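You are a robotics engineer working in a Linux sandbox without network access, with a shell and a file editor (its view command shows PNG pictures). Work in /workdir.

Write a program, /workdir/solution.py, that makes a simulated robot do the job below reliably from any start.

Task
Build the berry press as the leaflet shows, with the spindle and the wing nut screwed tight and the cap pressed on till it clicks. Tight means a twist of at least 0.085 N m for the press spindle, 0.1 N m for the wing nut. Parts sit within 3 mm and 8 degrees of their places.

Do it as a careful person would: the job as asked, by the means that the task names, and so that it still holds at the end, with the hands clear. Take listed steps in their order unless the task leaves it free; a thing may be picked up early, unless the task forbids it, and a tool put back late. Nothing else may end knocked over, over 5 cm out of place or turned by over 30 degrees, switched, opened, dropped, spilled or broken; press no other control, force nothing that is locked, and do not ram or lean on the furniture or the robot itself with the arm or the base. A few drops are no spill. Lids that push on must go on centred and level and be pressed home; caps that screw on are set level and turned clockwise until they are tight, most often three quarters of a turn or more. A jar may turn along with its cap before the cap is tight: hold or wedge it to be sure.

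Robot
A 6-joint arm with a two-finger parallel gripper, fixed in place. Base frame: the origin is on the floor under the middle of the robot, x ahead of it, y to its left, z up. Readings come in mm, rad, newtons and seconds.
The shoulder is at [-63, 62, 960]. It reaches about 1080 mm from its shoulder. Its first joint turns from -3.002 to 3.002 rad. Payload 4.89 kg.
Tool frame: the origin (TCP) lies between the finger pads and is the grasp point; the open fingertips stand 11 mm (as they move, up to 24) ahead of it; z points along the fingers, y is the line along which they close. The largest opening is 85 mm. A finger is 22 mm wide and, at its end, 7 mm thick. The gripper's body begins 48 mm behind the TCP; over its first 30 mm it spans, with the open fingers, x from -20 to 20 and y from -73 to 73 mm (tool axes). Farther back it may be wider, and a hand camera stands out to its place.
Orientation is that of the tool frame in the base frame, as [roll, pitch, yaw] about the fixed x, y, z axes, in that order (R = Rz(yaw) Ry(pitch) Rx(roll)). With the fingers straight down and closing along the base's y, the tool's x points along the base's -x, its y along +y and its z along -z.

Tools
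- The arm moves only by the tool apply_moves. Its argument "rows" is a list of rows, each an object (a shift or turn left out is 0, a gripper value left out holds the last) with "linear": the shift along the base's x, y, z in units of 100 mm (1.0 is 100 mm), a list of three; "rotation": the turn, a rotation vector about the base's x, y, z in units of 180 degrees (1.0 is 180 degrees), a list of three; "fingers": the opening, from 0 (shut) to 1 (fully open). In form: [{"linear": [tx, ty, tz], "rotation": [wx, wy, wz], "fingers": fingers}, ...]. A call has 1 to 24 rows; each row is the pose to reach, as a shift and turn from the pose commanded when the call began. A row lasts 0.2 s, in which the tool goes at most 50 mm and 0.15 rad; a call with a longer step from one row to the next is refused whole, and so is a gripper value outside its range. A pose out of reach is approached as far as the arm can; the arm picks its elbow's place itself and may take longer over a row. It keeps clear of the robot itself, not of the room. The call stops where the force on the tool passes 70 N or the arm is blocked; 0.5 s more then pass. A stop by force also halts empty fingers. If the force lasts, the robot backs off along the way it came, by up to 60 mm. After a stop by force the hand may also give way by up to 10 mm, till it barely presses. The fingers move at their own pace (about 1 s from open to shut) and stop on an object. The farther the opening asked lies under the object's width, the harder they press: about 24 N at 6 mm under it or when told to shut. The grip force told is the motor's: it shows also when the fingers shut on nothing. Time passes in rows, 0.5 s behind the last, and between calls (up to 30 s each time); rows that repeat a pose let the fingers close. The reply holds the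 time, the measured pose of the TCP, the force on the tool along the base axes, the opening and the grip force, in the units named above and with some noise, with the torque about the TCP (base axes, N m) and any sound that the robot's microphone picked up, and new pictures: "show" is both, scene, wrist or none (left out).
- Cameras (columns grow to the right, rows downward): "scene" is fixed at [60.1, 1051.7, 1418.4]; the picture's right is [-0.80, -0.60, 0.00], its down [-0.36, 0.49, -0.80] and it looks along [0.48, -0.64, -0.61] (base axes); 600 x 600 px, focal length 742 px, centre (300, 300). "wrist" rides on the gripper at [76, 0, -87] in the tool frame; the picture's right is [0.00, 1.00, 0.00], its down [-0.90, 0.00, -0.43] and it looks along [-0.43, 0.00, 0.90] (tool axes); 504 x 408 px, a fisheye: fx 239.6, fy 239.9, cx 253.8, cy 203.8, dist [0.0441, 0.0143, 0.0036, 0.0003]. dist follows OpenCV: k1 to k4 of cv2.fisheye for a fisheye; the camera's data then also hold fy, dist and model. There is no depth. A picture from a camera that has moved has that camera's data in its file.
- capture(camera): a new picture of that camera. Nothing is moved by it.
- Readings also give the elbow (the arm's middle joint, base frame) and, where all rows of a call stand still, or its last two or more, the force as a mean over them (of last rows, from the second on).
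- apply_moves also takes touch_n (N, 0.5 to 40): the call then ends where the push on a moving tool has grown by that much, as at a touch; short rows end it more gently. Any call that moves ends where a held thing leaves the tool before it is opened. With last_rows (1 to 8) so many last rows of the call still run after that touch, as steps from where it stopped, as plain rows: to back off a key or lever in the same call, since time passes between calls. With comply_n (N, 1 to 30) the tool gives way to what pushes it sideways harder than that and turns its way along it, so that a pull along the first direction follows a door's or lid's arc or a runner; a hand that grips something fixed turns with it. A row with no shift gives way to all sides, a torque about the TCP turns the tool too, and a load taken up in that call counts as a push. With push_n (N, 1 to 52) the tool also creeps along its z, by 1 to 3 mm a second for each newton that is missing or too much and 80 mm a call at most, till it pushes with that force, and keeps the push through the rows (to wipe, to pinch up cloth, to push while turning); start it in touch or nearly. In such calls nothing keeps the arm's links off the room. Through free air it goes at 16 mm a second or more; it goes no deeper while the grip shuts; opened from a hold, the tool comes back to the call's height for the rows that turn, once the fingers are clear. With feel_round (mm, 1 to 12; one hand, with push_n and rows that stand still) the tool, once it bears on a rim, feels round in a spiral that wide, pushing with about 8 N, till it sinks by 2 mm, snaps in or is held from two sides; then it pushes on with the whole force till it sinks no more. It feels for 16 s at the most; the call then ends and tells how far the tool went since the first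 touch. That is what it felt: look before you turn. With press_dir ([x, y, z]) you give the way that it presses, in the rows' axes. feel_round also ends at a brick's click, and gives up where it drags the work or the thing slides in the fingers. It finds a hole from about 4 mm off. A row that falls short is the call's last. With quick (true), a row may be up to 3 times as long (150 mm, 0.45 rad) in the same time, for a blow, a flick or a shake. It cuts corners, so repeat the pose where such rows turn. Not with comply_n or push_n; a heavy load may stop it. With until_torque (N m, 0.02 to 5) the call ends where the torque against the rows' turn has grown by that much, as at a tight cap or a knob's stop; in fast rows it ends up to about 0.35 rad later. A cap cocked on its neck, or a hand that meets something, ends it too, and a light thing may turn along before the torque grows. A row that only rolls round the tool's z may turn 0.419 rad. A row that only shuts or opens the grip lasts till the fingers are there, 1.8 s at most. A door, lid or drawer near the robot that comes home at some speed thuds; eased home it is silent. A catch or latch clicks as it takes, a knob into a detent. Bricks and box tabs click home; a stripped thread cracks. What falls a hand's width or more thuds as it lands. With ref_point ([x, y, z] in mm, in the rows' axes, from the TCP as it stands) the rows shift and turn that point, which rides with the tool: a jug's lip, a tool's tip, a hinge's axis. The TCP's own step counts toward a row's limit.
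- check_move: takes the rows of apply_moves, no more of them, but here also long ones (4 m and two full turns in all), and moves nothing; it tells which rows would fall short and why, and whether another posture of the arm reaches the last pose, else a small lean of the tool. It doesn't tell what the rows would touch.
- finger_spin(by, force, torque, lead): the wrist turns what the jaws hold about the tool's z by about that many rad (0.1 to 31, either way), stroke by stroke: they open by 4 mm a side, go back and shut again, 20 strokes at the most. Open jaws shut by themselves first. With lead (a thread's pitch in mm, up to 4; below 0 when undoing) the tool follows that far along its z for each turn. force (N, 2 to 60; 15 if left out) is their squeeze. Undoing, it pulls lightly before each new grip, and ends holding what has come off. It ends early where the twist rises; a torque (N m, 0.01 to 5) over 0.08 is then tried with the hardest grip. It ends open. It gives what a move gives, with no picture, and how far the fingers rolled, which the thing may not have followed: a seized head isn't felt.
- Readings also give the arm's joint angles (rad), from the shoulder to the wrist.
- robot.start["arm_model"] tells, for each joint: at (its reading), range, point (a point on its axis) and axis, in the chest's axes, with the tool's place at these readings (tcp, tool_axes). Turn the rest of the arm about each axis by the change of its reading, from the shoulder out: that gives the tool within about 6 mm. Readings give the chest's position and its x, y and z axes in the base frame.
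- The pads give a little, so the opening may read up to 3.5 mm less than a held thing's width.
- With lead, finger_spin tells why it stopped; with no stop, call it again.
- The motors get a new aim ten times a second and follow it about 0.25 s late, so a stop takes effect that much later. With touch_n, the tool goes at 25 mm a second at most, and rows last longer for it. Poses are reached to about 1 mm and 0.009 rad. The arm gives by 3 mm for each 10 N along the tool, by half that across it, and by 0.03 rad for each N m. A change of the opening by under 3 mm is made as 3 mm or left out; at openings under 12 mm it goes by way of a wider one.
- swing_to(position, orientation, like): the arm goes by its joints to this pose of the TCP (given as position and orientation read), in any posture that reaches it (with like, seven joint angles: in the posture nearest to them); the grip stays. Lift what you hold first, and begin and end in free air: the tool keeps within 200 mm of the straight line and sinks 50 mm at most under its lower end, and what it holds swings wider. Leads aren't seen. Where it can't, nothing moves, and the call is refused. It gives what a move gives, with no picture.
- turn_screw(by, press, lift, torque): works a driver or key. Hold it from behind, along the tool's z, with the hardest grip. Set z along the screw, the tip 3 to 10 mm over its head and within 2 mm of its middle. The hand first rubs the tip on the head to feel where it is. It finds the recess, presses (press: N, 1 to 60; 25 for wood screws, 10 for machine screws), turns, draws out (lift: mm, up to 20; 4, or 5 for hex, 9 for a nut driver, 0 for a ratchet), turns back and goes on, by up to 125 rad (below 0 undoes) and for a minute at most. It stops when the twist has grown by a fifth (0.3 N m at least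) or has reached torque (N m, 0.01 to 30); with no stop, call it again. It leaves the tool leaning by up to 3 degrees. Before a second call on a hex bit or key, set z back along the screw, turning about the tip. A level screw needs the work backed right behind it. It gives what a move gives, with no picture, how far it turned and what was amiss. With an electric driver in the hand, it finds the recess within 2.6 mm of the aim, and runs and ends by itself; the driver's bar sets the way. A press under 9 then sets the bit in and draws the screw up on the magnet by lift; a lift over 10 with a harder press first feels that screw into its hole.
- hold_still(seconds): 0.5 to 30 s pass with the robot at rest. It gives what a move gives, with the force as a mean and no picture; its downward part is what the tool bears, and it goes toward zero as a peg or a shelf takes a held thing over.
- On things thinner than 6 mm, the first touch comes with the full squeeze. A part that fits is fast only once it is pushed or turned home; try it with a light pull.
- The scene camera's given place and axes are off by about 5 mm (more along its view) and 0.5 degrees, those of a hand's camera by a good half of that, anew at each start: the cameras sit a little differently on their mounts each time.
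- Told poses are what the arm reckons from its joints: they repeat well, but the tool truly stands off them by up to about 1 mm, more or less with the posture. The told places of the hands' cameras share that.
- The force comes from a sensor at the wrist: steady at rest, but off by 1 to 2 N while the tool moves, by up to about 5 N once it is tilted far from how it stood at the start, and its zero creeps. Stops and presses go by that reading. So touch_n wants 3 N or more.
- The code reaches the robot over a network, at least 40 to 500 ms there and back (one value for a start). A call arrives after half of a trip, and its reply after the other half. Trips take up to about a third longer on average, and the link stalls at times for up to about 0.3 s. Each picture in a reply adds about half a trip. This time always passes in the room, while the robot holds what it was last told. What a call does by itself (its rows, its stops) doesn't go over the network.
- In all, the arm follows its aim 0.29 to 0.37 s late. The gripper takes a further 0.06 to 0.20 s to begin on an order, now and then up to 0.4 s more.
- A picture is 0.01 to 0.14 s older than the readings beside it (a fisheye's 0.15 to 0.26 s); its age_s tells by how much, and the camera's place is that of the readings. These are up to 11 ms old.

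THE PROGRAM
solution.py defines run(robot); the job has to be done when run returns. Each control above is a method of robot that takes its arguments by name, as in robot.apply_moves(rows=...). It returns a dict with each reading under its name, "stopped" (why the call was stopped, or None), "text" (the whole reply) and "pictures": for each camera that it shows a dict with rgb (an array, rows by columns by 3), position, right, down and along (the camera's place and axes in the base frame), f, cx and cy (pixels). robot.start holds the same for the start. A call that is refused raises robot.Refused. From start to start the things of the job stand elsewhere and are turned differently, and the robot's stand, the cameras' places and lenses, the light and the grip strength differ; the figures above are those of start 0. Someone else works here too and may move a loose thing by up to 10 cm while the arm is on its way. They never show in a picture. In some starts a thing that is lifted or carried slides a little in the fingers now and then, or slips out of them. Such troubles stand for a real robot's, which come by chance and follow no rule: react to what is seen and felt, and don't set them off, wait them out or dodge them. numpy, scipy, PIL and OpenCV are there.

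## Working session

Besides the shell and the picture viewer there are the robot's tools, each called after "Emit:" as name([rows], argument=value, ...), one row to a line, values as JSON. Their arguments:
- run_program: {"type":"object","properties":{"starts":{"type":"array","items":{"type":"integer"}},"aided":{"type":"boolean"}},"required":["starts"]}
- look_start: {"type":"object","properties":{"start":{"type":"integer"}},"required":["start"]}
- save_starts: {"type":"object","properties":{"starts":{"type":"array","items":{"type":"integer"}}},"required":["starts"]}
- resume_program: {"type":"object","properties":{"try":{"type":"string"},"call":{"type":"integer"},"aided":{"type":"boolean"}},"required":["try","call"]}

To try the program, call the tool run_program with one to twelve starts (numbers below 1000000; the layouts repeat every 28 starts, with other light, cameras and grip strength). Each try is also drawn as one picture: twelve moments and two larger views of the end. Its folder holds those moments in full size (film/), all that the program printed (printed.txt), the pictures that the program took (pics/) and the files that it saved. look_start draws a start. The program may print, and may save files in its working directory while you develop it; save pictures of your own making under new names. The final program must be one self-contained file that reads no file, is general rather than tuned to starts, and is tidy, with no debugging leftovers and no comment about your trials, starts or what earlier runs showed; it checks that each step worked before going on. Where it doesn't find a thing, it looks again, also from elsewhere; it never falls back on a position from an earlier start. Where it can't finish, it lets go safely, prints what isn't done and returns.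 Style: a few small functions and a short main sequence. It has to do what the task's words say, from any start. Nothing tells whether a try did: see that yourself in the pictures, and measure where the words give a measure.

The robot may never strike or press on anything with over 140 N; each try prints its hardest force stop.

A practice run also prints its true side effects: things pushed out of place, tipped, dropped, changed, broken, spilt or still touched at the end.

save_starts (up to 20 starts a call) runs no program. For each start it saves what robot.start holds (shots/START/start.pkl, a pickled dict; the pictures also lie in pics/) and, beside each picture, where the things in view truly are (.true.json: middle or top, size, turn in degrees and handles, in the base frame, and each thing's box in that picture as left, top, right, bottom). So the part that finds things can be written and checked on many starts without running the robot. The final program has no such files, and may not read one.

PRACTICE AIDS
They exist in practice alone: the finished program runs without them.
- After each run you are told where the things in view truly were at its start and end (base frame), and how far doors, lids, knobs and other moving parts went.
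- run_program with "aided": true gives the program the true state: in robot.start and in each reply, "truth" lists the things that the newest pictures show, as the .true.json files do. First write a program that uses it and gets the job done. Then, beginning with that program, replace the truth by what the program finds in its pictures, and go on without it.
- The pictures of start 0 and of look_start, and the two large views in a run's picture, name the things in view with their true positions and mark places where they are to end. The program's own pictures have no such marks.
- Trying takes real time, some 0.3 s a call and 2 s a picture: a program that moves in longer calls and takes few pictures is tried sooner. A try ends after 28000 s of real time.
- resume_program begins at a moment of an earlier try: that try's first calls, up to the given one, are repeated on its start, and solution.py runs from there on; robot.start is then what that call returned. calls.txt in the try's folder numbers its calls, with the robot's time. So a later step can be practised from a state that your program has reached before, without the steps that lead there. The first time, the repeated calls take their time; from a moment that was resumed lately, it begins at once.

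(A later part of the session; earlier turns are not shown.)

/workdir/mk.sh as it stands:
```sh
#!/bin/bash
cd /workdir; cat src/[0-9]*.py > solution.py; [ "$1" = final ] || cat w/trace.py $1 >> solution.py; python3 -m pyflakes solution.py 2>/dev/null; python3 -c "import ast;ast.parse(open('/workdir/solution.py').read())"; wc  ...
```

```bash
cd /workdir && cat src/4_arm.py src/5_bench.py
```

```text
# ---------------------------------------------------------------- the arm

DOWN = frame(turn=(0, PI, 0))
SHOULDER = np.array([60.0, 0.0, 960.0])     # on the first joint's axis


class Trouble(Exception):
    """A step did not work out, but may be tried again."""


class Stuck(Exception):
    """The job can't go on."""


def tool(at, yaw, lean=(0, 0, 0)):
    return frame(at, lean) @ spin(yaw) @ DOWN


def bearing(point):
    """The way that the arm faces when its wrist is over this point."""
    x, y = point[:2] - SHOULDER[:2]
    return np.arctan2(y, x) - np.arcsin(min(133.3 / np.hypot(x, y), 1))


def wrist_of(pose):
    """The wrist's pose for a pose of the tool: x along its middle joint's axis, y along its first's."""
    centre = pose[:3, 3] - 242 * pose[:3, 2]
    level = frame(centre, bearing(centre) * UP)
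    return level @ frame(turn=(0, np.arctan2(-level[:3, 0] @ pose[:3, 2], -pose[2, 2]), 0))


def strain(pose):
    """A cost under 4 for poses that the arm reaches with ease, rising steeply toward its limits."""
    wrist = wrist_of(pose)
    reach = apply(wrist, (-99.7, -133.3, 0)) - SHOULDER
    nearest = 175 + 0.7 * max(-reach[2], 0)     # below the shoulder, the robot's body is in the forearm's way
    roll = abs(np.arctan2(wrist[:3, 0] @ pose[:3, 1], -wrist[:3, 0] @ pose[:3, 0]))
    fold = np.arcsin(-wrist[:3, 1] @ pose[:3, 2])   # toward the forearm, which the open fingers would touch
    return max(norm(reach) - 793, nearest - norm(reach), 0) ** 2 + 4e3 * max(roll - 2.6, fold - 0.75, 0) + roll


def between(start, goal, step=45, turn=0.135):
    """Evenly spaced poses up to the goal; the hand rolls the way that its last joint allows."""
    ends = []
    for pose in (start, goal):
        facing = bearing(pose[:3, 3])
        ends.append(np.r_[pose[:3, 3], facing + wrap(yaw_of(pose @ DOWN) - facing), lean_of(-pose[:3, 2])])
    change = ends[1] - ends[0]
    count = int(np.ceil(max(norm(change[:3]) / step, norm(change[3:]) / turn, 1)))
    return [tool(q[:3], q[3], q[4:]) for q in np.linspace(*ends, count + 1)[1:]]


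def viewpoint(point, offset, roll=0):
    """A pose from which the point lies at this offset in the tool's axes, leaning outward if it is far."""
    poses = [tool(point, bearing(point)) @ frame(turn=(0, -lean, 0)) @ spin(roll) @ frame(-np.array(offset))
             for lean in np.arange(0, 0.8, 0.1)]
    return min(poses, key=lambda pose: strain(pose) + 50 * (1 + pose[2, 2]))


class Arm:
    """The robot, moved by poses in the base frame."""

    def __init__(self, robot):
        self.robot, self.mount, self.clicked = robot, np.eye(4), False
        self.read(robot.start)
        self.aim = self.pose

    def read(self, reply):
        self.reply, self.opening = reply, reply["opening"]
        self.pose = frame(reply["position"], Rotation.from_euler("xyz", reply["orientation"]).as_rotvec())
        self.clicked |= any(sound in str(reply.get("heard")) for sound in ("snap", "click"))

    def call(self, control, **arguments):
        """Runs a control that moves the tool as it sees fit."""
        self.read(getattr(self.robot, control)(**arguments))
        self.aim = self.pose

    def follow(self, path, opening=None, **options):
        """Runs along the poses; tells whether it came to their end."""
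        fingers = {} if opening is None else {"fingers": min(opening, 85) / 85}
        while path:
            poses, path = path[:24], path[24:]
            rows = [dict(linear=list((pose[:3, 3] - self.aim[:3, 3]) / 100),
                         rotation=list(turn_of(pose @ inv(self.aim)) / PI), **fingers) for pose in poses]
            self.call("apply_moves", rows=rows, **options)
            miss = inv(poses[-1]) @ self.pose
            shift, turn = norm(miss[:3, 3]), norm(turn_of(miss))
            if self.reply["stopped"]:
                return False
            if shift < 1.5 and turn < 0.02:
                self.aim = poses[-1] @ frame(miss[:3, 3] / 2, turn_of(miss) / 2)
            elif path and (shift > 30 or turn > 0.1):
                return False
            elif path:
                path = between(self.aim, path[0]) + path[1:]
        return True

    def move(self, goal, opening=None, step=45, turn=0.135, **options):
        return self.follow(between(self.aim, goal, step, turn) + [goal], opening, **options)

    def feel_to(self, goal):
        """Moves gently till the goal or a touch; tells how far above the goal it is then."""
        self.move(goal, step=3.5, touch_n=4)
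        return self.pose[2, 3] - goal[2, 3]

    def press(self, force, **options):
        self.call("apply_moves", rows=[{}] * 8, push_n=force, **options)

    def set_fingers(self, opening):
        self.follow([self.aim], opening)

    def view(self):
        picture = self.robot.capture(camera="wrist")["pictures"]["wrist"]
        return View(picture, Thing(gripper(round(self.opening)), self.pose), self.mount)


# ---------------------------------------------------------------- the bench

WORK_AREA = (200, -100), (790, 1000)
SURVEYS = ([(400, y) for y in range(850, 0, -160)] + [(560, y) for y in range(110, 800, 160)],
           [(600, y) for y in range(830, 0, -160)] + [(360, y) for y in range(110, 950, 160)])
SLACK = 14      # how much wider than a part the fingers open
SLIDE = 28      # how far a part may slide down in the fingers


@dataclass(eq=False)
class Load(Thing):
    """The part in the hand, with its pose in the tool's frame."""
    width: float = 0.0
    taken_at: np.ndarray = None     # the tool's pose when it was taken


def cheapest(offers, extra=lambda option: 0):
    """Of pairs of a cost and an option, the best option; the extra cost is reckoned only where it may matter."""
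    least, choice = np.inf, None
    for cost, option in sorted(offers, key=lambda offer: offer[0]):
        if cost < least and (cost := cost + extra(option)) < least:
            least, choice = cost, option
    return choice


def on_board(pose):
    return frame((*pose[:2, 3], BOARD_TOP), yaw_of(pose) * UP)


class Bench:
    """What is known of the things on the bench, and the ways to move and look among them."""

    def __init__(self, robot):
        self.arm = Arm(robot)
        self.board = self.leaflet = self.load = None
        self.pan = None     # with all that has been built into it
        self.loose = []
        self.holders = []
        self.tried = []     # the tool's poses for the grips so far

    def things(self, but=None):
        return [thing for thing in [self.pan] + self.loose if thing not in (None, but)]

    def build_in(self, part, seat):
        self.loose.remove(part)
        solids = [solid.placed(seat) for solid in part.kind.solids]
        self.pan.kind = Kind(PAN.name, self.pan.kind.solids + solids, PAN.period)

    def carried(self, pose):
        return [Thing(self.load.kind, pose @ self.load.pose)] if self.load else []

    def unload(self, pose):
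        """Counts the part in the hand as loose again, to be looked for where this pose of the tool puts it."""
        self.loose += self.carried(pose)
        self.load = None

    def gaps(self, pose, opening, enough, but=None):
        """The room between the hand, with its load, and each thing."""
        hand = [Thing(gripper(round(opening)), pose), Thing(CAMERA, pose), Thing(WRIST, wrist_of(pose))]
        around = filter(None, [TABLE, self.board, self.leaflet] + self.holders + self.things(but))
        return np.array([min(gap(part, thing, enough) for part in hand + self.carried(pose)) for thing in around])

    def free_places(self, part):
        """Other places on the board, each with a cost: low if it is near the part, in reach and has room round it."""
        places = apply(self.board.pose, [(x, y, 10) for x in range(-100, 51, 25) for y in range(-325, 326, 25)])
        taken = np.vstack([thing.points for thing in self.things(but=part) + self.holders])
        for place in places[norm(places - part.middle, axis=1) > 20]:
            room, reach = min(norm(taken - place, axis=1).min(), 90), strain(tool(place + 100 * UP, bearing(place)))
            yield norm(place - part.at) / 9 + 90 - room + reach, frame(place)

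    def standing_places(self, part):
        """Poses at which a part can be stood: the nearest empty holders if it needs one, else a free place."""
        empty = [holder.pose for holder in self.holders if holder.kind is part.kind.holder
                 and not any(overlap(holder, thing) for thing in self.things(but=part))]
        return sorted(empty, key=lambda pose: norm(pose[:3, 3] - SHOULDER))[:3] or [cheapest(self.free_places(part))]

    def is_sunk(self, thing):
        """Whether a fit has put a thing into the table, the board or the pan's floor."""
        foot = (*thing.points[thing.points[:, 2] < thing.points[:, 2].min() + 3, :2].mean(0), thing.bottom + 3)
        floor = [Thing(PAN_FLOOR, self.pan.pose)] if self.pan and thing.kind is not self.pan.kind else []
        tops = [TABLE, self.board] + floor
        return any(top.kind.solids[0].distance(apply(inv(top.pose), [foot])) < -2 for top in tops)

    def has_room(self, thing, others):
        """Whether a thing can be at its place: clear of the others, and on the board if it stands in a holder."""
        beside_board = BOARD.solids[0].distance(apply(inv(self.board.pose), [(*thing.at[:2], TABLE_TOP)]))[0] > 0
        if beside_board and thing.kind.holder and not thing.lies:
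            return False
        return thing.gleams or not any(overlap(thing, other) for other in others)   # the spindle's fall shifts things

    def headroom(self, pose, opening, room):
        """How far the hand has to go up from this pose to have that much room."""
        lifts = (lift for lift in range(0, 200, 10) if self.gaps(raised(pose, lift), opening, room).min() >= room)
        return next(lifts, 200)

    def rise(self):
        arm = self.arm
        arm.move(raised(arm.aim, self.headroom(arm.aim, arm.opening, 15)), step=20)

    def travel(self, goal, opening=None, near_enough=8):
        """Goes to the goal over whatever stands in the way. A load is carried low and gently."""
        arm = self.arm
        path = [arm.aim] + between(arm.aim, goal, 40, 0.4)
        if self.load:
            path[1:-1] = [raised(pose, min(arm.aim[2, 3], goal[2, 3]) - pose[2, 3]) for pose in path[1:-1]]
        heights = np.array([pose[2, 3] for pose in path])
        for k, pose in enumerate(path[1:-1], 1):
            if lift := self.headroom(pose, max(opening or 0, arm.opening), SLIDE + 4 if self.load else 18):
                heights[k - 1:k + 2] = heights[k - 1:k + 2].clip(pose[2, 3] + lift)
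        heights = np.minimum(np.maximum.accumulate(heights), np.maximum.accumulate(heights[::-1])[::-1])
        path = [raised(pose, height - pose[2, 3]) for pose, height in zip(path, heights)]
        corners, step = [arm.aim, path[0]] + path + [path[-1], goal], 20 if self.load else 45
        rows = [pose for start, end in zip(corners, corners[1:]) for pose in between(start, end, step)]
        arrived = arm.follow(rows, opening)
        self.check_load()
        if "force" in str(arm.reply["stopped"]):
            raise Stuck("the hand ran into something")
        if not arrived or norm(arm.pose[:3, 3] - goal[:3, 3]) > near_enough:
            raise Trouble(f"the arm stopped on its way ({arm.reply['stopped']})")

    def check_load(self):
        if self.load and (self.arm.opening < self.load.width - 5 or self.arm.reply["grip_force"] < 4):
            self.unload(raised(self.arm.pose, self.load.taken_at[2, 3] - self.arm.pose[2, 3]))
            part = self.loose[-1]
            part.score = float(norm(part.at - self.pan.at) > 100)   # nearer, a part that is built in may pass for it
            raise Trouble(f"the {part.kind.name} slipped out of the fingers")

    def is_lost_at_pan(self, part):
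        return part.score == 0 and norm(part.at - self.pan.at) <= 100

    def back_off(self):
        """After a mishap: lets go of what isn't being carried, and gets clear."""
        if not self.load:
            self.arm.set_fingers(self.arm.opening + SLACK)
        self.rise()

    def view_from(self, pose):
        self.travel(raised(pose, self.headroom(pose, 85, 25)), None if self.load else 85, 80)
        return self.arm.view()

    def close_views(self, thing):
        points = thing.points
        middle, height = (points.min(0) + points.max(0)) / 2, np.ptp(points[:, 2])
        poses = [viewpoint(middle, (20, side, 65 + height / 2)) for side in (-45, 45)]
        poses.sort(key=lambda pose: norm(pose[:3, 3] - self.arm.aim[:3, 3]))
        return [self.view_from(pose) for pose in poses]

    def side_views(self, part):
        """Slanting pictures from across its heading, or of its ends if it lies, as far as the arm reaches."""
        roll = wrap(bearing(part.at) - part.heading + PI / 2 * part.lies, PI)
        poses = [viewpoint(part.middle, (40, side, 40), roll) for side in (-120, 120)]
        return [self.view_from(pose) for pose in poses if strain(pose) < min(map(strain, poses)) + 50]

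    def survey(self, places):
        return [self.view_from(viewpoint(np.array([x, y, BOARD_TOP]), (35, 0, 215))) for x, y in places]

    def find_pan(self, sweep):
        """Looks at the pan from all round, which also tells how the camera sits on its mount."""
        guess = next(pan for pan in sweep.candidates(PAN, resting_poses(PAN)) if self.has_room(pan, [self.leaflet]))
        stations = (40, 155, 2.4, 0), (20, 165, 0.8, 0), (-15, 155, 0, 0.5), (60, 155, -0.8, 0), (0, 155, -2.4, 0)
        poses = [frame(guess.at, (bearing(guess.at) + yaw) * UP) @ frame((ahead, 0, height), (0, -lean, 0)) @ DOWN
                 for ahead, height, yaw, lean in stations]
        pan = calibrate([self.view_from(pose) for pose in poses], guess)
        return pan if pan.score > SURE else None

    def find_board(self, sweep):
        poses = [frame((0, 0, TABLE_TOP), turn * UP) for turn in np.radians(np.arange(-5, 5.1, 0.5))]
        guesses = islice(sweep.candidates(BOARD, poses), 6)
        self.board = best(fit(sweep.views, guess, (3, 3, 0, 0, 0, 1), (), 2) for guess in guesses)
        self.leaflet = Thing(LEAFLET, self.board.pose @ frame((273, 0, 0)))

    def search(self, sweep, wanted, but=None):
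        """The likeliest places for so many parts of each wanted kind, clear of the board and the other things."""
        others = [self.leaflet] + [thing for thing in self.things(but) if thing.score > SEEN]
        ways = [(kind, tilt) for kind in wanted for tilt in kind.rests + kind.props
                if tilt < PI and (but or not (tilt and kind.holder))]
        guesses = []
        for kind, tilt in ways:
            shape = in_holder(kind) if not tilt else HIGHLIGHT if kind is SPINDLE else kind
            outlines = sweep.candidates(shape, resting_poses(kind, tilt))
            things = (thing for outline in outlines if self.has_room(thing := Thing(kind, outline.pose), others))
            if tilt and kind is STAVE:      # from above, any long edge resembles it
                things = [rated(nearest_views(sweep.views, thing), thing, others) for thing in islice(things, 50)]
                things.sort(key=lambda thing: -thing.score)
            guesses += islice(things, 3 * wanted[kind] + 4)
        fits = [fit_resting(nearest_views(sweep.views, guess), guess, others) for guess in guesses]
        found, missing = [], dict(wanted)
        for thing in sorted(fits, key=lambda thing: -thing.score):
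            if missing[thing.kind] and not self.is_sunk(thing) and self.has_room(thing, others + found):
                found.append(thing)
                missing[thing.kind] -= 1
        return found

    def take_stock(self):
        """Finds the board, the pan and the parts; looks a second time, from elsewhere, if any is in doubt."""
        views, count = [], sum(sum(wanted.values()) for wanted in KIT)
        for places in SURVEYS:
            views += self.survey(places)
            if not self.pan:
                sweep = Sweep(views, *WORK_AREA)
                self.find_board(sweep)
                self.pan = self.find_pan(sweep)
            sweep, self.loose = Sweep(views, *WORK_AREA), []
            self.find_board(sweep)
            for wanted in KIT:
                self.loose += self.search(sweep, wanted)
            self.holders = [Thing(part.kind.holder, part.pose) for part in self.loose if part.kind.holder]
            if self.pan and sum(part.score > SURE for part in self.loose) == count:
                return
        if not self.pan:
            raise Stuck("the pan was not found")

    def measure(self, thing, guess):
        """Measures a thing from close by, if two pictures in a row show it near the guess."""
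        views = self.close_views(guess)
        others = self.things(but=thing) + self.carried(self.arm.pose)
        found = fit_pan(views, guess, others) if thing is self.pan else fit_resting(views, guess, others, close=True)
        weakest = min(rated([view], found, others).score for view in views)
        needed = CERTAIN if found.gleams or thing.kind is STAVE and found.lies else SURE
        if found.score < needed or weakest < 0.45 * found.score or self.is_sunk(found):
            return False
        if thing.kind.mark:
            found = orient_by_mark(views, found)
        elif thing.kind is NUT:
            found = orient_nut(self.side_views(found), found, others)
        elif thing.kind is CAP:
            found = orient_cap(self.side_views(found) if found.lies else views, found)
        thing.pose, thing.score = found.pose, found.score
        return True

    def locate(self, thing):
        """Measures where a thing is now; if it isn't there, looks round the place and then everywhere."""
        if thing.score > 0 and self.measure(thing, thing):
            return
        middle = thing.at[:2]
        nearby = middle + [(-60, -70), (40, 0), (-60, 70), (0, 90)], (middle - 150, middle + 150)
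        for places, area in (nearby, *((places, WORK_AREA) for places in SURVEYS)):
            views = self.survey(places)
            guesses = self.search(Sweep(views, *area), {thing.kind: 3}, thing)
            if thing.kind is SPINDLE:
                guesses.append(propped_spindle(views, self.pan, middle))
            for guess in sorted(guesses, key=lambda guess: -guess.score):
                if thing is self.pan:
                    guess.pose = shifted(thing.pose, (guess.at - thing.at) * (1, 1, 0))
                if guess.score > SEEN and self.measure(thing, guess):
                    return
        thing.score = 0
        raise Trouble(f"the {thing.kind.name} was not found")

    def locate_neighbours(self, part):
        """Measures anew whatever may have been moved up against a part."""
        for thing in self.things(but=part):
            if thing.score > 0 and not thing.kind.holder and gap(part, thing, 130) < 130:
                self.locate(thing)

    def has_stayed(self, thing, view):
        """Whether a new picture shows the thing where it was measured."""
        others = self.things(but=thing) + self.carried(self.arm.pose)
        found = fit([view], thing, (3, 3, 0, 0, 0, 4 * thing.has_heading), others, 6)
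        sight = thing.middle - view.camera[:3, 3]
        shift = norm(np.cross(found.points - thing.points, sight), axis=1).max() / norm(sight)
        return found.score > SEEN and (shift < 3 or thing.gleams)     # a highlight wanders with the viewpoint
```

```bash
cd /workdir && cat src/6_build.py
```

```text
# ---------------------------------------------------------------- picking and placing

SPINDLE_TWIST, NUT_TWIST = 0.12, 0.18       # N m, with a margin over what the task asks


@dataclass
class Grip:
    """The tool's poses that take a part and set it down, and the width between the fingers."""
    here: np.ndarray
    there: np.ndarray
    width: float
    cost: float
    slack: float = SLACK

    @property
    def opening(self):
        return self.width + self.slack


def crowding(bench, part, pose, opening):
    """A cost for how near the open hand comes to other things than the part."""
    gaps = bench.gaps(pose, opening, 10, part)
    return 0.5 * ((10 - gaps) ** 2).sum() + 500 * (0.8 - gaps).clip(0).sum()


def is_awkward(bench, part, grip, margin=0, lift=0):
    costs = [crowding(bench, part, pose, grip.opening + 2 * margin) for pose in (grip.here, raised(grip.there, 10))]
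    return grip.cost + strain(raised(grip.here, lift)) + sum(costs) > AWKWARD


def easiest_way(seat, period, in_hand):
    """Of the turns at which a part fits its seat, the one that the arm reaches best."""
    ways = [seat @ spin(turn) for turn in np.arange(0, 2 * PI, period or PI / 6)]
    return min(ways, key=lambda way: strain(raised(way @ inv(in_hand), 60)))


def grips_for_seats(part, seats, leans=None):
    """Ways to take an upright part to any of the seats. A tall one that leans is best taken so that it can't swing."""
    for hold, seat in product(part.kind.holds, seats):
        for yaw, lean in product(hold.yaws, hold.leans if leans is None else leans):
            tips = frame(hold.tips + 11 * abs(np.sin(lean)) * UP, yaw * UP) @ frame(turn=(0, lean, 0))
            grip = tips @ frame(fingertips(hold.width) * UP) @ DOWN
            there = easiest_way(seat, part.kind.period, inv(grip)) @ grip
            swing = abs((part.pose @ spin(yaw))[2, 0]) if part.kind.holder else 0
            yield Grip(part.pose @ grip, there, hold.width, hold.cost + 60 * abs(lean) + 400 * swing)


def grip_that_turns(part, tips, lean, place, turn, width, cost):
    """A grip with the fingertips at a pose, leaning along its x, that sets the part down turned back by so much."""
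    tips = raised(tips, max(part.bottom + 1.5 + 11 * abs(np.sin(lean)) - tips[2, 3], 0))
    here = tips @ frame(turn=(0, lean, 0)) @ frame(fingertips(width) * UP) @ DOWN
    turned = frame(turn=(0, -turn, 0)) @ inv(tips)
    after = Thing(part.kind, turned @ part.pose)
    there = place @ shifted(turned, (*-after.middle[:2], -after.bottom)) @ here
    return [Grip(here @ spin(roll), there @ spin(roll), width, cost + 20 * (lean * np.cos(roll) > 0.6))
            for roll in (0, PI)]


def level_hold(part):
    """The hold on a fallen part at which the fingers close level."""
    return min(part.kind.holds, key=lambda hold: round(abs((part.pose @ spin(hold.yaws[0]))[2, 1])))


def grips_for_turning(part, places):
    """Ways to turn a fallen part toward upright, leaning one way to take it and the other to set it down.
    The wing nut can't turn far enough for that: it is set on a wing, past its balance."""
    kind, hold = part.kind, level_hold(part)
    turn = min(part.slant - kind.rests[kind.rests.index(part.tilt) - 1], 2.0)
    for yaw, lean in product([0] if part.lies else hold.yaws, (0.7, 0.87)):
        tips = frame(apply(part.pose, kind.waist * UP), (part.heading + yaw) * UP)
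        for place in (place @ spin(way) for place in places for way in (hold.yaws if kind.holder else ANY_YAW)):
            yield from grip_that_turns(part, tips, lean, place, turn, hold.width, norm(turn_of(inv(place) @ tips)))


def grips_for_laying(bench, part):
    """Ways to lay a fallen part on a free place, pointing so that the hand can come at it to turn it."""
    kind, width = part.kind, level_hold(part).width
    hand = frame((kind.waist - kind.height / 2, 0, 20), (0, 0.8, 0)) @ frame(30 * UP) @ DOWN @ spin(PI)
    places = [(cost + strain(raised(free @ spin(yaw) @ hand, 60)), free @ spin(yaw))
              for cost, free in bench.free_places(part) for yaw in ANY_YAW]
    place = cheapest(places, lambda place: strain(place @ hand) + crowding(bench, part, place @ hand, width + SLACK))
    holds = [(0, along, -5, abs(along)) for along in kind.alongs]
    if kind is not SPINDLE:
        holds.append((PI / 2, 0, -5, 2e3 * part.pose[2, 2] ** 2) if part.lies else (0, 0, 3.5, 60))
    for (across, along, height, cost), lean in product(holds, np.arange(-0.6, 0.7, 0.3)):
        tips = frame(part.middle + along * part.pose[:3, 2] + height * UP, (part.heading + across) * UP)
        for grip in grip_that_turns(part, tips, lean, place @ spin(across), 0,
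                                    kind.height if across else width, cost + 60 * abs(lean)):
            yield from (grip, replace(grip, slack=SLACK / 2, cost=grip.cost + 60))


def choose_grip(bench, part, grips):
    """The grip with most room and ease at both ends of its way, preferring one that has not been tried."""
    def effort(grip):
        at_end = max(strain(grip.there), strain(raised(grip.there, 60)))
        return grip.cost + strain(grip.here) + strain(raised(grip.here, lift)) + at_end

    def risk(grip):
        repeats = sum(20 * (norm(grip.here - tried) < 10) + 30 * (apart(gripper(0), grip.here, tried) < 15)
                      for tried in bench.tried)
        return repeats + sum(crowding(bench, part, pose, grip.opening) for pose in (grip.here, grip.there))

    lift = np.ptp(part.points[:, 2]) + 20
    return cheapest(((effort(grip), grip) for grip in grips), risk)


def pick(bench, part, grip):
    arm, name, width = bench.arm, part.kind.name, grip.width
    bench.tried.append(grip.here)
    above = grip.here @ frame((apply(inv(grip.here), part.points)[:, 2].min() - fingertips(width) - 12) * UP)
    bench.travel(raised(above, bench.headroom(above, grip.opening, 1)), grip.opening)
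    if not bench.has_stayed(part, arm.view()):
        raise Trouble(f"the {name} has moved")
    short = arm.feel_to(grip.here)
    if arm.reply["stopped"]:
        arm.move(raised(arm.pose, 1.5))
    if short < 3:
        arm.set_fingers(0)
    if short >= 3 or not -3 < arm.opening - width < (9 if part.lies else 3):    # one that lies may be held by its stud
        part.score = 0
        raise Trouble(f"the fingers missed the {name}")
    in_hand = frame((inv(arm.pose) @ grip.here)[:3, 3] * (1, 0, 1)) @ inv(grip.here) @ part.pose
    if not part.has_heading:
        in_hand = in_hand @ spin(np.arctan2(-in_hand[1, 0], in_hand[1, 1]))
    bench.loose.remove(part)
    bench.load = Load(part.kind, in_hand, width=width, taken_at=arm.pose)
    arm.move(raised(grip.here, 20), step=10)
    bench.check_load()


def lower(bench, goal, near_enough=5, at_worst=0):
    """Lowers the held part to the goal; where it catches, pushes gently and then feels round for the way in."""
    arm, goal = bench.arm, goal.copy()
    for feel in ({}, {"feel_round": 4}, {}, {"feel_round": 6}):
        short = arm.feel_to(raised(goal, -3)) - 3
        bench.check_load()
        if short > 2.5 and arm.reply["stopped"]:
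            arm.press(10, press_dir=[0, 0, -1], **feel)
            goal[:2, 3], short = arm.pose[:2, 3], arm.pose[2, 3] - goal[2, 3]
        if short < near_enough:
            break
    bench.check_load()
    if short >= max(near_enough, at_worst):
        raise Trouble(f"the {bench.load.kind.name} did not go in")


def release(bench, width):
    bench.unload(bench.arm.pose)
    bench.arm.set_fingers(width + SLACK)
    bench.rise()


def set_down(bench, pose):
    bench.travel(raised(pose, SLIDE + 12))
    lower(bench, pose, at_worst=SLIDE)
    release(bench, bench.load.width)


def readiness(part):
    """A part that was just let go is looked at first. Then come those whose place is sure, and of those
    the ones that stand: in the pan, straight, or leaning."""
    return part.score == 1, part.score > 0, not part.tilt, part.bottom > BOARD_TOP + 15, not part.is_upset


def fetch(bench, kind, seat):
    """Takes a part: of the readiest, the farthest. One that has fallen over or is awkward to take
    is first stood on a better place."""
    for _ in range(12):
        parts = [part for part in bench.loose if part.kind is kind]
        if not parts:
            raise Stuck(f"no {kind.name} was found")
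        part = max(parts, key=lambda part: (readiness(part), norm(part.at - SHOULDER)))
        if in_doubt := part.score == 0:
            bench.locate_neighbours(part)
        bench.locate(part)
        if readiness(part) < max(map(readiness, parts)):
            continue
        if not part.tilt:
            grip = choose_grip(bench, part, grips_for_seats(part, [bench.pan.pose @ seat]))
            if not is_awkward(bench, part, grip):
                return pick(bench, part, grip)
            leans = np.arange(-0.6, 0.7, 0.15)
            grip = choose_grip(bench, part, grips_for_seats(part, bench.standing_places(part), leans))
        else:
            grip = choose_grip(bench, part, grips_for_turning(part, bench.standing_places(part)))
            if in_doubt or is_awkward(bench, part, grip, margin=3, lift=50):
                grip = choose_grip(bench, part, grips_for_laying(bench, part))
        pick(bench, part, grip)
        set_down(bench, grip.there)
    raise Stuck(f"the {kind.name} could not be stood up")


def line_up(bench, seat, period):
    """Brings the held part over its seat, sure that the pan is still there; gives the tool's pose that sets it in."""
    for _ in range(4):
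        way = easiest_way(bench.pan.pose @ seat, period, bench.load.pose)
        goal, lift = way @ inv(bench.load.pose), bench.pan.points[:, 2].max() + 14 - way[2, 3]
        bench.travel(raised(goal, lift))
        if bench.has_stayed(bench.pan, bench.arm.view()):
            bench.arm.move(raised(goal, lift - 4))
            return goal
        bench.locate(bench.pan)
    raise Trouble("the pan keeps moving")


def sits_at(bench, part, seat):
    """Looks whether a part that was let go sits at its seat."""
    expected = Thing(part.kind, bench.pan.pose @ seat)
    views, others = bench.close_views(expected), bench.things(but=part)
    if part.kind is NUT:    # its wings may point any way
        expected = best(rated(views, Thing(NUT, expected.pose @ spin(turn)), others) for turn in np.arange(0, PI, 0.05))
    found = fit(views, expected, (1, 1, 5, 2, 2, 8 * part.has_heading), others, 6)
    part.pose, part.score = (found.pose, found.score) if found.score > SEEN else (on_board(part.pose), 0)
    miss = inv(expected.pose) @ found.pose
    return part.score > 0 and norm(miss[:3, 3]) < 3 and norm(turn_of(miss)) < 0.13


# ---------------------------------------------------------------- the steps of the leaflet

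def set_on(bench, seat, near_enough=8):
    lower(bench, line_up(bench, seat, bench.load.kind.period), near_enough)
    release(bench, bench.load.width)


def slide_on(bench, seat):
    """For the plate, whose last few millimetres the palm can't follow past the spindle."""
    set_on(bench, raised(seat, 10))


def start_thread(bench, seat, near_enough=5):
    """Sets the held part on its thread and gives it half a turn, till a light pull shows that it has caught."""
    arm, pan, load = bench.arm, bench.pan, bench.load
    for aside in (0, 0), (1.5, 0), (-1.5, 0), (0, 1.5), (0, -1.5), (3.5, 0), (-3.5, 0), (0, 3.5), (0, -3.5):
        wound_up = bearing(pan.at) + PI / 2 - yaw_of(pan.pose) + yaw_of(DOWN @ load.pose)
        lower(bench, line_up(bench, seat @ frame((*aside, 0), wound_up * UP), 2 * PI), near_enough)
        arm.follow(between(arm.aim, arm.aim @ load.pose @ spin(PI) @ inv(load.pose)), push_n=5)
        came_off = arm.move(raised(arm.pose, 10), step=1.2, touch_n=max(arm.reply["wrist_force"][2], 0) + 6)
        bench.check_load()
        if not came_off:
            return bench.unload(arm.pose)
    raise Trouble(f"the {load.kind.name} did not catch its thread")


def screw_spindle(bench, seat):
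    arm, width = bench.arm, bench.load.width
    start_thread(bench, raised(seat, 5.5), SLIDE)
    for _ in range(6):
        arm.call("finger_spin", by=15, force=15, torque=SPINDLE_TWIST, lead=1.0)
        if "torque" in str(arm.reply["stopped"]):
            return release(bench, width)
        if arm.opening < width - 5:
            break
    raise Stuck("the spindle did not come tight")


def turn_till_tight(arm, goal):
    """Rolls the hand on to the goal; tells whether the nut came tight on the way."""
    at_rest = arm.reply["torque"][2]
    if arm.move(goal, turn=0.39, until_torque=NUT_TWIST):
        return False
    for _ in range(12):     # a fast turn springs back after its stop, so the rest goes in small steps
        arm.follow([arm.aim @ spin(0.1)] * 2)
        if arm.reply["torque"][2] - at_rest > NUT_TWIST:
            return True
    return False


def screw_nut(bench, seat):
    """Half a turn at a time, lifting the open fingers over the wings to go back."""
    arm, load, pan = bench.arm, bench.load, bench.pan
    start_thread(bench, raised(seat, 9.4))
    half_turn = pan.pose @ spin(PI) @ inv(pan.pose)
    home = tool(apply(pan.pose @ seat, [0, 0, 2 + fingertips(load.width)]), bearing(pan.at) + PI / 2)
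    for stroke in range(1, 20):
        grip = raised(home, max(9.4 - 0.75 * stroke, 0.75))
        arm.set_fingers(load.width + SLACK)
        arm.move(raised(half_turn @ grip, 30))
        arm.move(raised(grip, 30), turn=0.39)
        arm.move(grip)
        arm.set_fingers(0)
        if turn_till_tight(arm, raised(half_turn @ grip, -0.75)):
            return release(bench, load.width)
    raise Stuck("the wing nut did not come tight")


def press_cap(bench, seat):
    """Sets the cap on the spindle's tip, then presses it with the shut fingertips till it clicks."""
    arm = bench.arm
    arm.clicked = False
    set_on(bench, raised(seat, 2), 5)
    top = tool(apply(bench.pan.pose @ seat, [0, 0, 18.5 + fingertips(0)]), bearing(bench.pan.at))
    arm.move(raised(top, 20))
    arm.set_fingers(0)
    arm.feel_to(raised(top, -2))
    for force in (15, 30, 42, 52):
        if force <= 30 or not arm.clicked:
            arm.press(force)
    arm.move(raised(arm.pose, 60))
    if not arm.clicked:
        raise Stuck("the cap did not click")


def leaflet_steps():
    """Each part, its seat in the pan's frame and how it is fitted. Every other stave goes in first, to leave room."""
    sockets = [spin(k * PI / 5) @ frame((48.35, 0, 24)) for k in (0, 2, 4, 6, 8, 1, 3, 5, 7, 9)]
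    stack = [(HOOP, 78, 0, set_on), (SPINDLE, 24, 0, screw_spindle), (PLATE, 34, 0, slide_on),
             (BLOCK, 100, 0, set_on), (BLOCK, 114, PI / 2, set_on), (WASHER, 128, 0, set_on),
             (NUT, 136, 0, screw_nut), (CAP, 153, 0, press_cap)]
    return ([(STAVE, seat, set_on) for seat in sockets]
            + [(kind, frame(height * UP, yaw * UP), action) for kind, height, yaw, action in stack])


def install(bench, kind, seat, action):
    """Fetches a part and fits it; after a mishap, tries again with a new grip."""
    sits_loosely = action in (set_on, slide_on)
    for _ in range(8):
        try:
            if bench.load:
                set_down(bench, bench.load.taken_at)
                bench.locate(bench.pan)
            for part in bench.loose:    # one that was dropped over the pan may have fallen into place
                if sits_loosely and part.kind is kind and bench.is_lost_at_pan(part) and sits_at(bench, part, seat):
                    return bench.build_in(part, seat)
            fetch(bench, kind, seat)
            action(bench, seat)
            if sits_at(bench, bench.loose[-1], seat):
                return bench.build_in(bench.loose[-1], seat)
            raise (Trouble if sits_loosely else Stuck)(f"the {kind.name} is not at its seat")
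        except Trouble as trouble:
            print(f"Trying again: {trouble}.")
            bench.back_off()
    raise Stuck(f"the {kind.name} could not be fitted")


def let_go(bench):
    """Sets down what the hand still holds: where it was taken, or else right under the hand."""
    try:
        bench.back_off()
        if bench.load:
            set_down(bench, bench.load.taken_at)
    except (Trouble, Stuck, bench.arm.robot.Refused):
        if bench.load:
            bench.arm.feel_to(raised(bench.arm.pose, -200))
            release(bench, bench.load.width)


def run(robot):
    bench, steps = Bench(robot), leaflet_steps()
    try:
        bench.take_stock()
        while steps:
            install(bench, *steps[0])
            steps.pop(0)
        print("The press is built.")
    except (Trouble, Stuck, robot.Refused) as reason:
        print(f"Stopped: {reason}. Not done: {', '.join(kind.name for kind, _, _ in steps)}.")
        let_go(bench)
```

```bash
cd /workdir/w && cat t113.py && cat d_rack.py drops4.py && time timeout 550 python3 t113.py 2>&1 | tail -30
```

```text
from lab import *
L=Log('042_start203')
for ids in ((264,266,268,270),(360,362,364,366)):
    b=L.bench(ids[-1]); views=[L.view(i) for i in ids]
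    b.holders=[Thing(STAVE.holder,p) for n,p in L.raw[38][5]['loose'] if n=='stave']
    st=[t for t in b.loose if t.kind is STAVE]; print([desc(t) for t in st])
    for t in st: t.score=0
    t0=time.time()
    for t,close in zip(st,((280,282),(280,282))):
        found=b.search(Sweep(views,np.array([230,520.]),np.array([530,860.])),{STAVE:3},t)
        print(round(time.time()-t0,1),[desc(f) for f in found])
        f=fit_resting([L.view(i) for i in close],found[0],b.things(but=t),close=True); print('  close',desc(f),f.middle)
        t.pose,t.score=f.pose,f.score
    for t in st:
        for seats,leans in (([b.pan.pose@leaflet_steps()[8][1]],None),(b.standing_places(t),np.arange(-0.6,0.7,0.15))):
            t0=time.time(); g=choose_grip(b,t,grips_for_seats(t,seats,leans))
            print(desc(t),g.width,round(g.cost),apply(inv(t.pose)@g.here,[0,0,fingertips(g.width)]),b.gaps(g.here,g.opening,10,t).min().round(1),round(crowding(b,t,g.here,g.opening)),is_awkward(b,t,g),round(time.time()-t0,1))
_DROPS, _CLEAR, _END = [('stave', n) for n in (1, 4)], 110, HOOP
_lu0, _seen, _drop = line_up, [], []
def line_up(bench, seat, period):
    name = bench.load.kind.name; _seen.append(name); n = _seen.count(name)
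    if (name, n) in _DROPS: _drop.append(bench)
    try: return _lu0(bench, seat, period)
    finally: _drop.clear()
_fo0 = Arm.follow
def _follow(arm, path, opening=None, **k):
    if not _drop: return _fo0(arm, path, opening, **k)
    b = _drop.pop(); rng = np.random.default_rng(int(abs(arm.pose[:3, 3]).sum() * 10) + len(_seen))
    ok = [i for i, p in enumerate(path) if norm(b.carried(p)[0].at[:2] - b.pan.at[:2]) > _CLEAR and i > 2 and norm(p[:2, 3] - b.load.taken_at[:2, 3]) < 120]
    i = int(rng.choice(ok)) if ok else 0; i = max(i - 2, 0)
    if i > 15: _fo0(arm, path[:i - 6]); path, i = path[i - 6:], 6
    rows = [dict(linear=list((p[:3, 3] - arm.aim[:3, 3]) / 100), rotation=list(turn_of(p @ inv(arm.aim)) / PI), **({'fingers': (b.load.width + 25) / 85} if j >= i else {})) for j, p in enumerate(path[:i + 4])]
    _p('FAULT drop False', b.load.kind.name, 'at', b.carried(path[min(i + 2, len(path) - 1)])[0].at.round(), 'pan', b.pan.at.round())
    arm.call('apply_moves', rows=rows); arm.set_fingers(0)
    return False
Arm.follow = _follow
_install0 = install
def install(bench, kind, seat, action):
    if kind is _END: raise Stuck('end of test')
    return _install0(bench, kind, seat, action)
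_locate0, _lost = Bench.locate, []
def _locate(b, thing):
    try: _locate0(b, thing)
    except Trouble:
        _lost.append(1)
        if len(_lost) > 2: raise Stuck('test: lost twice')
        raise
Bench.locate = _locate
def _obm(r, views, part):
    if part.slant > 0.1 or r is not part: _p('  mark False', _d(r), 'changed' * (r is not part))
_wrap(_G, 'orient_by_mark', _obm)
['stave    [374.2 620.5 749.8] yaw   90.2 tilt  0.0 s 1.00', 'stave    [374.5 711.6 750.9] yaw   89.5 tilt 18.8 s 1.00']
18.6 ['stave    [388.8 728.5 750. ] yaw  -83.5 tilt 23.9 s 0.35', 'stave    [374.1 712.9 750. ] yaw  -90.8 tilt 20.5 s 0.34', 'stave    [269.2 610.8 744.5] yaw  -89.6 tilt 85.4 s 0.17']
  close stave    [386.  731.4 750.8] yaw  -82.8 tilt 26.6 s 0.44 [387.73 715.79 782.13]
39.7 ['stave    [374.1 712.7 750.3] yaw  -90.2 tilt 20.4 s 0.38', 'stave    [269.2 610.8 744.5] yaw  -89.6 tilt 85.4 s 0.17', 'stave    [496.6 743.  754.3] yaw  159.8 tilt 12.0 s 0.16']
  close stave    [374.5 711.8 750.8] yaw  -90.3 tilt 19.5 s 0.46 [374.15 700.1  783.83]
stave    [386.  731.4 750.8] yaw  -82.8 tilt 26.6 s 0.44 9 26 [-0.    0.   60.28] -2.8 1889 True 1.1
stave    [386.  731.4 750.8] yaw  -82.8 tilt 26.6 s 0.44 22 415 [-6.    0.   62.21] 0.1 399 True 4.8
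stave    [374.5 711.8 750.8] yaw  -90.3 tilt 19.5 s 0.46 9 27 [ 0.    0.   60.28] 0.1 411 True 1.0
stave    [374.5 711.8 750.8] yaw  -90.3 tilt 19.5 s 0.46 9 39 [ 0.    0.   62.21] 2.6 28 False 1.4
['stave    [374.2 620.5 749.8] yaw   90.2 tilt  0.0 s 1.00', 'stave    [374.5 711.6 750.9] yaw   89.5 tilt 18.8 s 1.00']
20.2 ['stave    [385.7 731.2 751.6] yaw  -82.3 tilt 26.4 s 0.42', 'stave    [373.9 711.6 751.2] yaw  -90.0 tilt 19.2 s 0.33', 'stave    [269.5 604.2 744.6] yaw  -89.7 tilt 85.4 s 0.32']
  close stave    [386.  731.3 750.9] yaw  -82.8 tilt 26.6 s 0.45 [387.75 715.76 782.17]
41.9 ['stave    [374.1 711.5 751.2] yaw  -89.9 tilt 19.2 s 0.45', 'stave    [269.5 604.2 744.6] yaw  -89.7 tilt 85.4 s 0.32', 'stave    [269.7 717.  744.5] yaw   89.7 tilt 85.4 s 0.18']
  close stave    [374.5 711.8 750.9] yaw  -90.4 tilt 19.5 s 0.46 [374.15 700.09 783.87]
stave    [386.  731.3 750.9] yaw  -82.8 tilt 26.6 s 0.45 9 27 [ 0.   -0.   60.28] -2.8 1892 True 1.1
stave    [386.  731.3 750.9] yaw  -82.8 tilt 26.6 s 0.45 22 415 [-6.    0.   62.21] 0.1 422 True 4.9
stave    [374.5 711.8 750.9] yaw  -90.4 tilt 19.5 s 0.46 9 27 [ 0.    0.   60.28] 0.1 414 True 1.1
stave    [374.5 711.8 750.9] yaw  -90.4 tilt 19.5 s 0.46 9 39 [ 0.    0.   62.21] 2.5 28 False 1.3
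real	1m40.103s
user	1m37.938s
sys	0m0.302s
```

```bash
cd /workdir && diff -r w/src_042 src; ls w/src_043; cat w/trace.py
```

```text
diff -r w/src_042/2_parts.py src/2_parts.py
27a28
>     props: tuple = ()               # tilts about its y at which it may be left leaning after a knock
52c53
<     score: float = 1.0              # how much of its outline the pictures showed; 0 once its place is in doubt
---
>     score: float = 1.0              # how much of its outline the pictures showed; 1 if just let go, 0 if in doubt
82a84,87
>     def is_upset(self):
>         return self.lies or bool(self.kind.props) and self.slant > 0.1
> 
>     @property
105c110,111
<              (Hold((0, 0, 56), 22, cost=5), Hold((0, 0, 56), 9, (PI / 2, -PI / 2))),
---
>              (Hold((0, 0, 56), 22, cost=5), Hold((0, 0, 56), 9, (PI / 2, -PI / 2)),
>               Hold((6, 0, 56), 22, cost=AWKWARD), Hold((-6, 0, 56), 22, cost=AWKWARD)),     # beside another one
107c113
<              rests=(0, 1.49, PI), waist=60, alongs=(-8, -22, 26), mark=(7, 44, 57))
---
>              rests=(0, 1.49, PI), props=(0.3, 0.6), waist=60, alongs=(-8, -22, 26), mark=(7, 44, 57))
171c177
<         return solid.distance(apply(inv(thing.pose), [(*place[:2], height)])) < (2 if a.lies or b.lies else 8)
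---
>         return solid.distance(apply(inv(thing.pose), [(*place[:2], height)])) < (2 if a.is_upset or b.is_upset else 8)
diff -r w/src_042/3_vision.py src/3_vision.py
284c284,285
<     headings = np.arange(0, PI if tilt else kind.period or 0.1, PI / 12 if kind is CAP else PI / 24)
---
>     period = 2 * PI if tilt in kind.props else PI if tilt else kind.period or 0.1
>     headings = np.arange(0, period, PI / 12 if kind is CAP else PI / 24)
360a362,363
>         if guess.is_upset:
>             found = best([found, fit_free(fit_free(guess))])
diff -r w/src_042/5_bench.py src/5_bench.py
177c177
<         ways = [(kind, tilt) for kind in wanted for tilt in kind.rests
---
>         ways = [(kind, tilt) for kind in wanted for tilt in kind.rests + kind.props
183,184c183,187
<             things = (Thing(kind, outline.pose) for outline in outlines)
<             guesses += islice((thing for thing in things if self.has_room(thing, others)), 3 * wanted[kind] + 4)
---
>             things = (thing for outline in outlines if self.has_room(thing := Thing(kind, outline.pose), others))
>             if tilt and kind is STAVE:      # from above, any long edge resembles it
>                 things = [rated(nearest_views(sweep.views, thing), thing, others) for thing in islice(things, 50)]
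>                 things.sort(key=lambda thing: -thing.score)
>             guesses += islice(things, 3 * wanted[kind] + 4)
diff -r w/src_042/6_build.py src/6_build.py
121c121
<     if short >= 3 or abs(arm.opening - width) > 3:
---
>     if short >= 3 or not -3 < arm.opening - width < (9 if part.lies else 3):    # one that lies may be held by its stud
160a161,166
> def readiness(part):
>     """A part that was just let go is looked at first. Then come those whose place is sure, and of those
>     the ones that stand: in the pan, straight, or leaning."""
>     return part.score == 1, part.score > 0, not part.tilt, part.bottom > BOARD_TOP + 15, not part.is_upset
> 
> 
162c168
<     """Takes a part: of those that stand, the farthest. One that has fallen over or is awkward to take
---
>     """Takes a part: of the readiest, the farthest. One that has fallen over or is awkward to take
164c170
<     for _ in range(8):
---
>     for _ in range(12):
168c174
<         part = max(parts, key=lambda p: (p.score > 0, not p.tilt, p.bottom > BOARD_TOP + 15, norm(p.at - SHOULDER)))
---
>         part = max(parts, key=lambda part: (readiness(part), norm(part.at - SHOULDER)))
171a178,179
>         if readiness(part) < max(map(readiness, parts)):
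>             continue
178,179d185
<         elif any(other.score > 0 and not other.tilt for other in parts):
<             continue
1_geometry.py
2_parts.py
3_vision.py
4_arm.py
5_bench.py
6_build.py


# ======== DEV TRACE ========
import pickle as _pk, time as _tm, traceback as _tb, builtins as _bi
_LOG, _S = [], dict(built=[], fit=None, n=0, t=0.0, calls=0)
np.set_printoptions(precision=1, suppress=True, linewidth=200)
_TF = open('trace.txt', 'w')
def _p(*a): _bi.print(f"[{_S['t']:6.1f} c{_S['calls']}]", *a, file=_TF, flush=True)
def print(*a): _bi.print(*a); _bi.print(*a, file=_TF, flush=True)
def _d(t): return f"{t.kind.name} {t.at.round(1)} yaw {np.degrees(yaw_of(t.pose)):.1f} tilt {np.degrees(norm(lean_of(t.pose[:3,2]))):.1f} s {t.score:.2f}"
def _m(a, b):
    m = inv(a) @ b
    return f"d{m[:3,3].round(1)} r{np.degrees(turn_of(m)).round(1)}"
def _wrap(owner, name, after):
    get, put = (owner.get, owner.__setitem__) if isinstance(owner, dict) else (lambda n: getattr(owner, n), lambda n, v: setattr(owner, n, v))
    f = get(name)
    def g(*a, **k):
        r = f(*a, **k); after(r, *a, **k); return r
    put(name, g)
_G = globals()
_wrap(_G, 'fit', lambda r, views, thing, *a, **k: _S.update(fit=(thing.pose.copy(), r)))
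def _lastfit(): return f"{_m(_S['fit'][0], _S['fit'][1].pose)} s {_S['fit'][1].score:.2f}"
def _call(r, arm, control, **k):
    y = arm.reply; _S['t'] = y['time']; _S['calls'] += 1
    _LOG.append(('call', _S['calls'], control, {a: b for a, b in k.items() if a != 'rows'}, {a: b for a, b in y.items() if a not in ('pictures', 'truth')}))
    if 'rows' in k and k.get('touch_n', 0) > 5 or y['stopped'] and 'touch_n' not in k or y.get('heard') or control != 'apply_moves' or 'push_n' in k:
        _p('   call', control, {a: b for a, b in k.items() if a != 'rows'}, 'stopped:', y['stopped'], 'heard:', y.get('heard'), y['position'], 'F', y['wrist_force'], 'T', y['torque'], 'o', y['opening'],
           [l for l in y['text'].split('\n') if l.split(':')[0] not in y and l.strip() and l.strip()[0] not in '[]'])
_wrap(Arm, 'call', _call)
def _view(v, arm):
    _S['calls'] += 1; _S['n'] += 1; _S['vpose'] = arm.pose; b = _S.get('bench')
    state = dict(mount=arm.mount.copy(), board=b.board and b.board.pose, pan=b.pan and b.pan.pose, loose=[(t.kind.name, t.pose) for t in b.loose],
                 built=list(_S['built']), truth=_S.get('truth'), load=b.load and (b.load.kind.name, b.load.pose, b.load.width, b.load.taken_at))
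    _LOG.append(('view', _S['calls'], dict(v.lens, rgb=cv2.imencode('.png', v.lens['rgb'])[1]), arm.pose, arm.opening, state))
_wrap(Arm, 'view', _view)
_wrap(Bench, '__init__', lambda r, b, robot: _S.update(bench=b))
def _stock(r, b):
    _p('stock', _d(b.board), '|', _d(b.pan), 'mount', b.arm.mount[:3, 3], turn_of(b.arm.mount) * 100)
    _p('   staves', ' '.join(f'{t.score:.2f}' for t in b.loose if t.kind is STAVE))
    for t in b.loose:
        if t.kind is not STAVE: _p('  ', _d(t))
_wrap(Bench, 'take_stock', _stock)
for _n in ('fit_pan', 'fit_resting'): _wrap(_G, _n, lambda r, *a, **k: _S.update(found=r))
def _on(r, views, nut, others): _p('  nut ends', len(views), [round(float(fit(views, w, (2, 2, 1, 0, 0, 3), others, 2).score), 2) for w in (r, end_for_end(r))], 'slant %.0f' % np.degrees(r.slant), 'changed' * (r is not nut))
_wrap(_G, 'orient_nut', _on)
def _oc(r, views, cap):
    view, way = max(product(views, (cap, end_for_end(cap))), key=lambda p: (p[1].at - p[0].camera[:3, 3]) @ p[1].pose[:3, 2] / norm(p[1].at - p[0].camera[:3, 3]))
    m, f = (np.median(sample(view.image, view.project(apply(way.pose, np.insert(ring(q), 2, 0, 1)))[None])) for q in (2, 7.5))
    _p('  cap ends', len(views), 'middle %.0f face %.0f' % (m, f), 'slant %.0f' % np.degrees(r.slant))
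_wrap(_G, 'orient_cap', _oc)
_measure = Bench.measure
def _meas(b, thing, guess):
    old = guess.pose; sc = []; r0 = _G['rated']
    def rr(views, *a):
        t = r0(views, *a)
        if len(views) == 1: sc.append(round(float(t.score), 2))
        return t
    _G['rated'] = rr
    try: ok = _measure(b, thing, guess)
    finally: _G['rated'] = r0
    _p('measure', ok, _d(_S['found']), _m(old, _S['found'].pose), sc); return ok
Bench.measure = _meas
_wrap(Bench, 'has_stayed', lambda r, b, t, v: _p('  stayed', t.kind.name, r, _lastfit()))
def _lu(r, b, seat, period):
    t = b.carried(_S['vpose'])[0]; mid = apply(t.pose, [0, 0, t.kind.points[:, 2].max() / 2])
    for x in _S.get('truth') or []:
        if t.kind.name in x['name'] and norm(mid - x['centre']) < 20: _p('  load', t.kind.name, f"d{(x['centre'] - mid).round(1)} tilt {x['tilt']}")
_wrap(_G, 'line_up', _lu)
_wrap(Bench, 'build_in', lambda r, b, part, seat: _S['built'].append((part.kind.name, seat)))
class _Proxy:
    def __init__(s, robot): s._r = robot
    def __getattr__(s, n): return getattr(s._r, n)
    def capture(s, **k):
        r = s._r.capture(**k); _S['truth'] = r.get('truth'); return r
_wrap(_G, 'sits_at', lambda r, b, part, seat: _p('  SITS', part.kind.name, r, _lastfit()))
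_wrap(_G, 'choose_grip', lambda r, b, part, seat: _p('  grip w', r.width, 'tight' * (r.slack < SLACK), *['yaw %.0f lean %.0f gap %.1f |' % (np.degrees(yaw_of(g @ DOWN)), np.degrees(norm(lean_of(-g[:3, 2]))), b.gaps(g, r.opening, 10, part).min()) for g in (r.here, r.there)], 'cost %.0f %.0f %.0f' % (r.cost, strain(r.here), crowding(b, part, r.here, r.opening))))
_wrap(Arm, 'feel_to', lambda r, arm, goal: _p('  feel', round(r, 1), 'touch' if arm.reply['stopped'] else '', (arm.pose - goal)[:2, 3], 'F', arm.reply['wrist_force'], 'o', arm.opening))
_run = run
def run(robot):
    t0 = _tm.process_time()
    try: _run(_Proxy(robot))
    except Exception: _tb.print_exc(file=__import__('sys').stdout)
    _p('cpu', round(_tm.process_time() - t0), 'views', _S['n'])
    _pk.dump(_LOG, open('log.pkl', 'wb'))
```

```bash
cd /workdir && ./mk.sh "w/d_rack.py w/drops4.py"
```

```text
1549 solution.py
```

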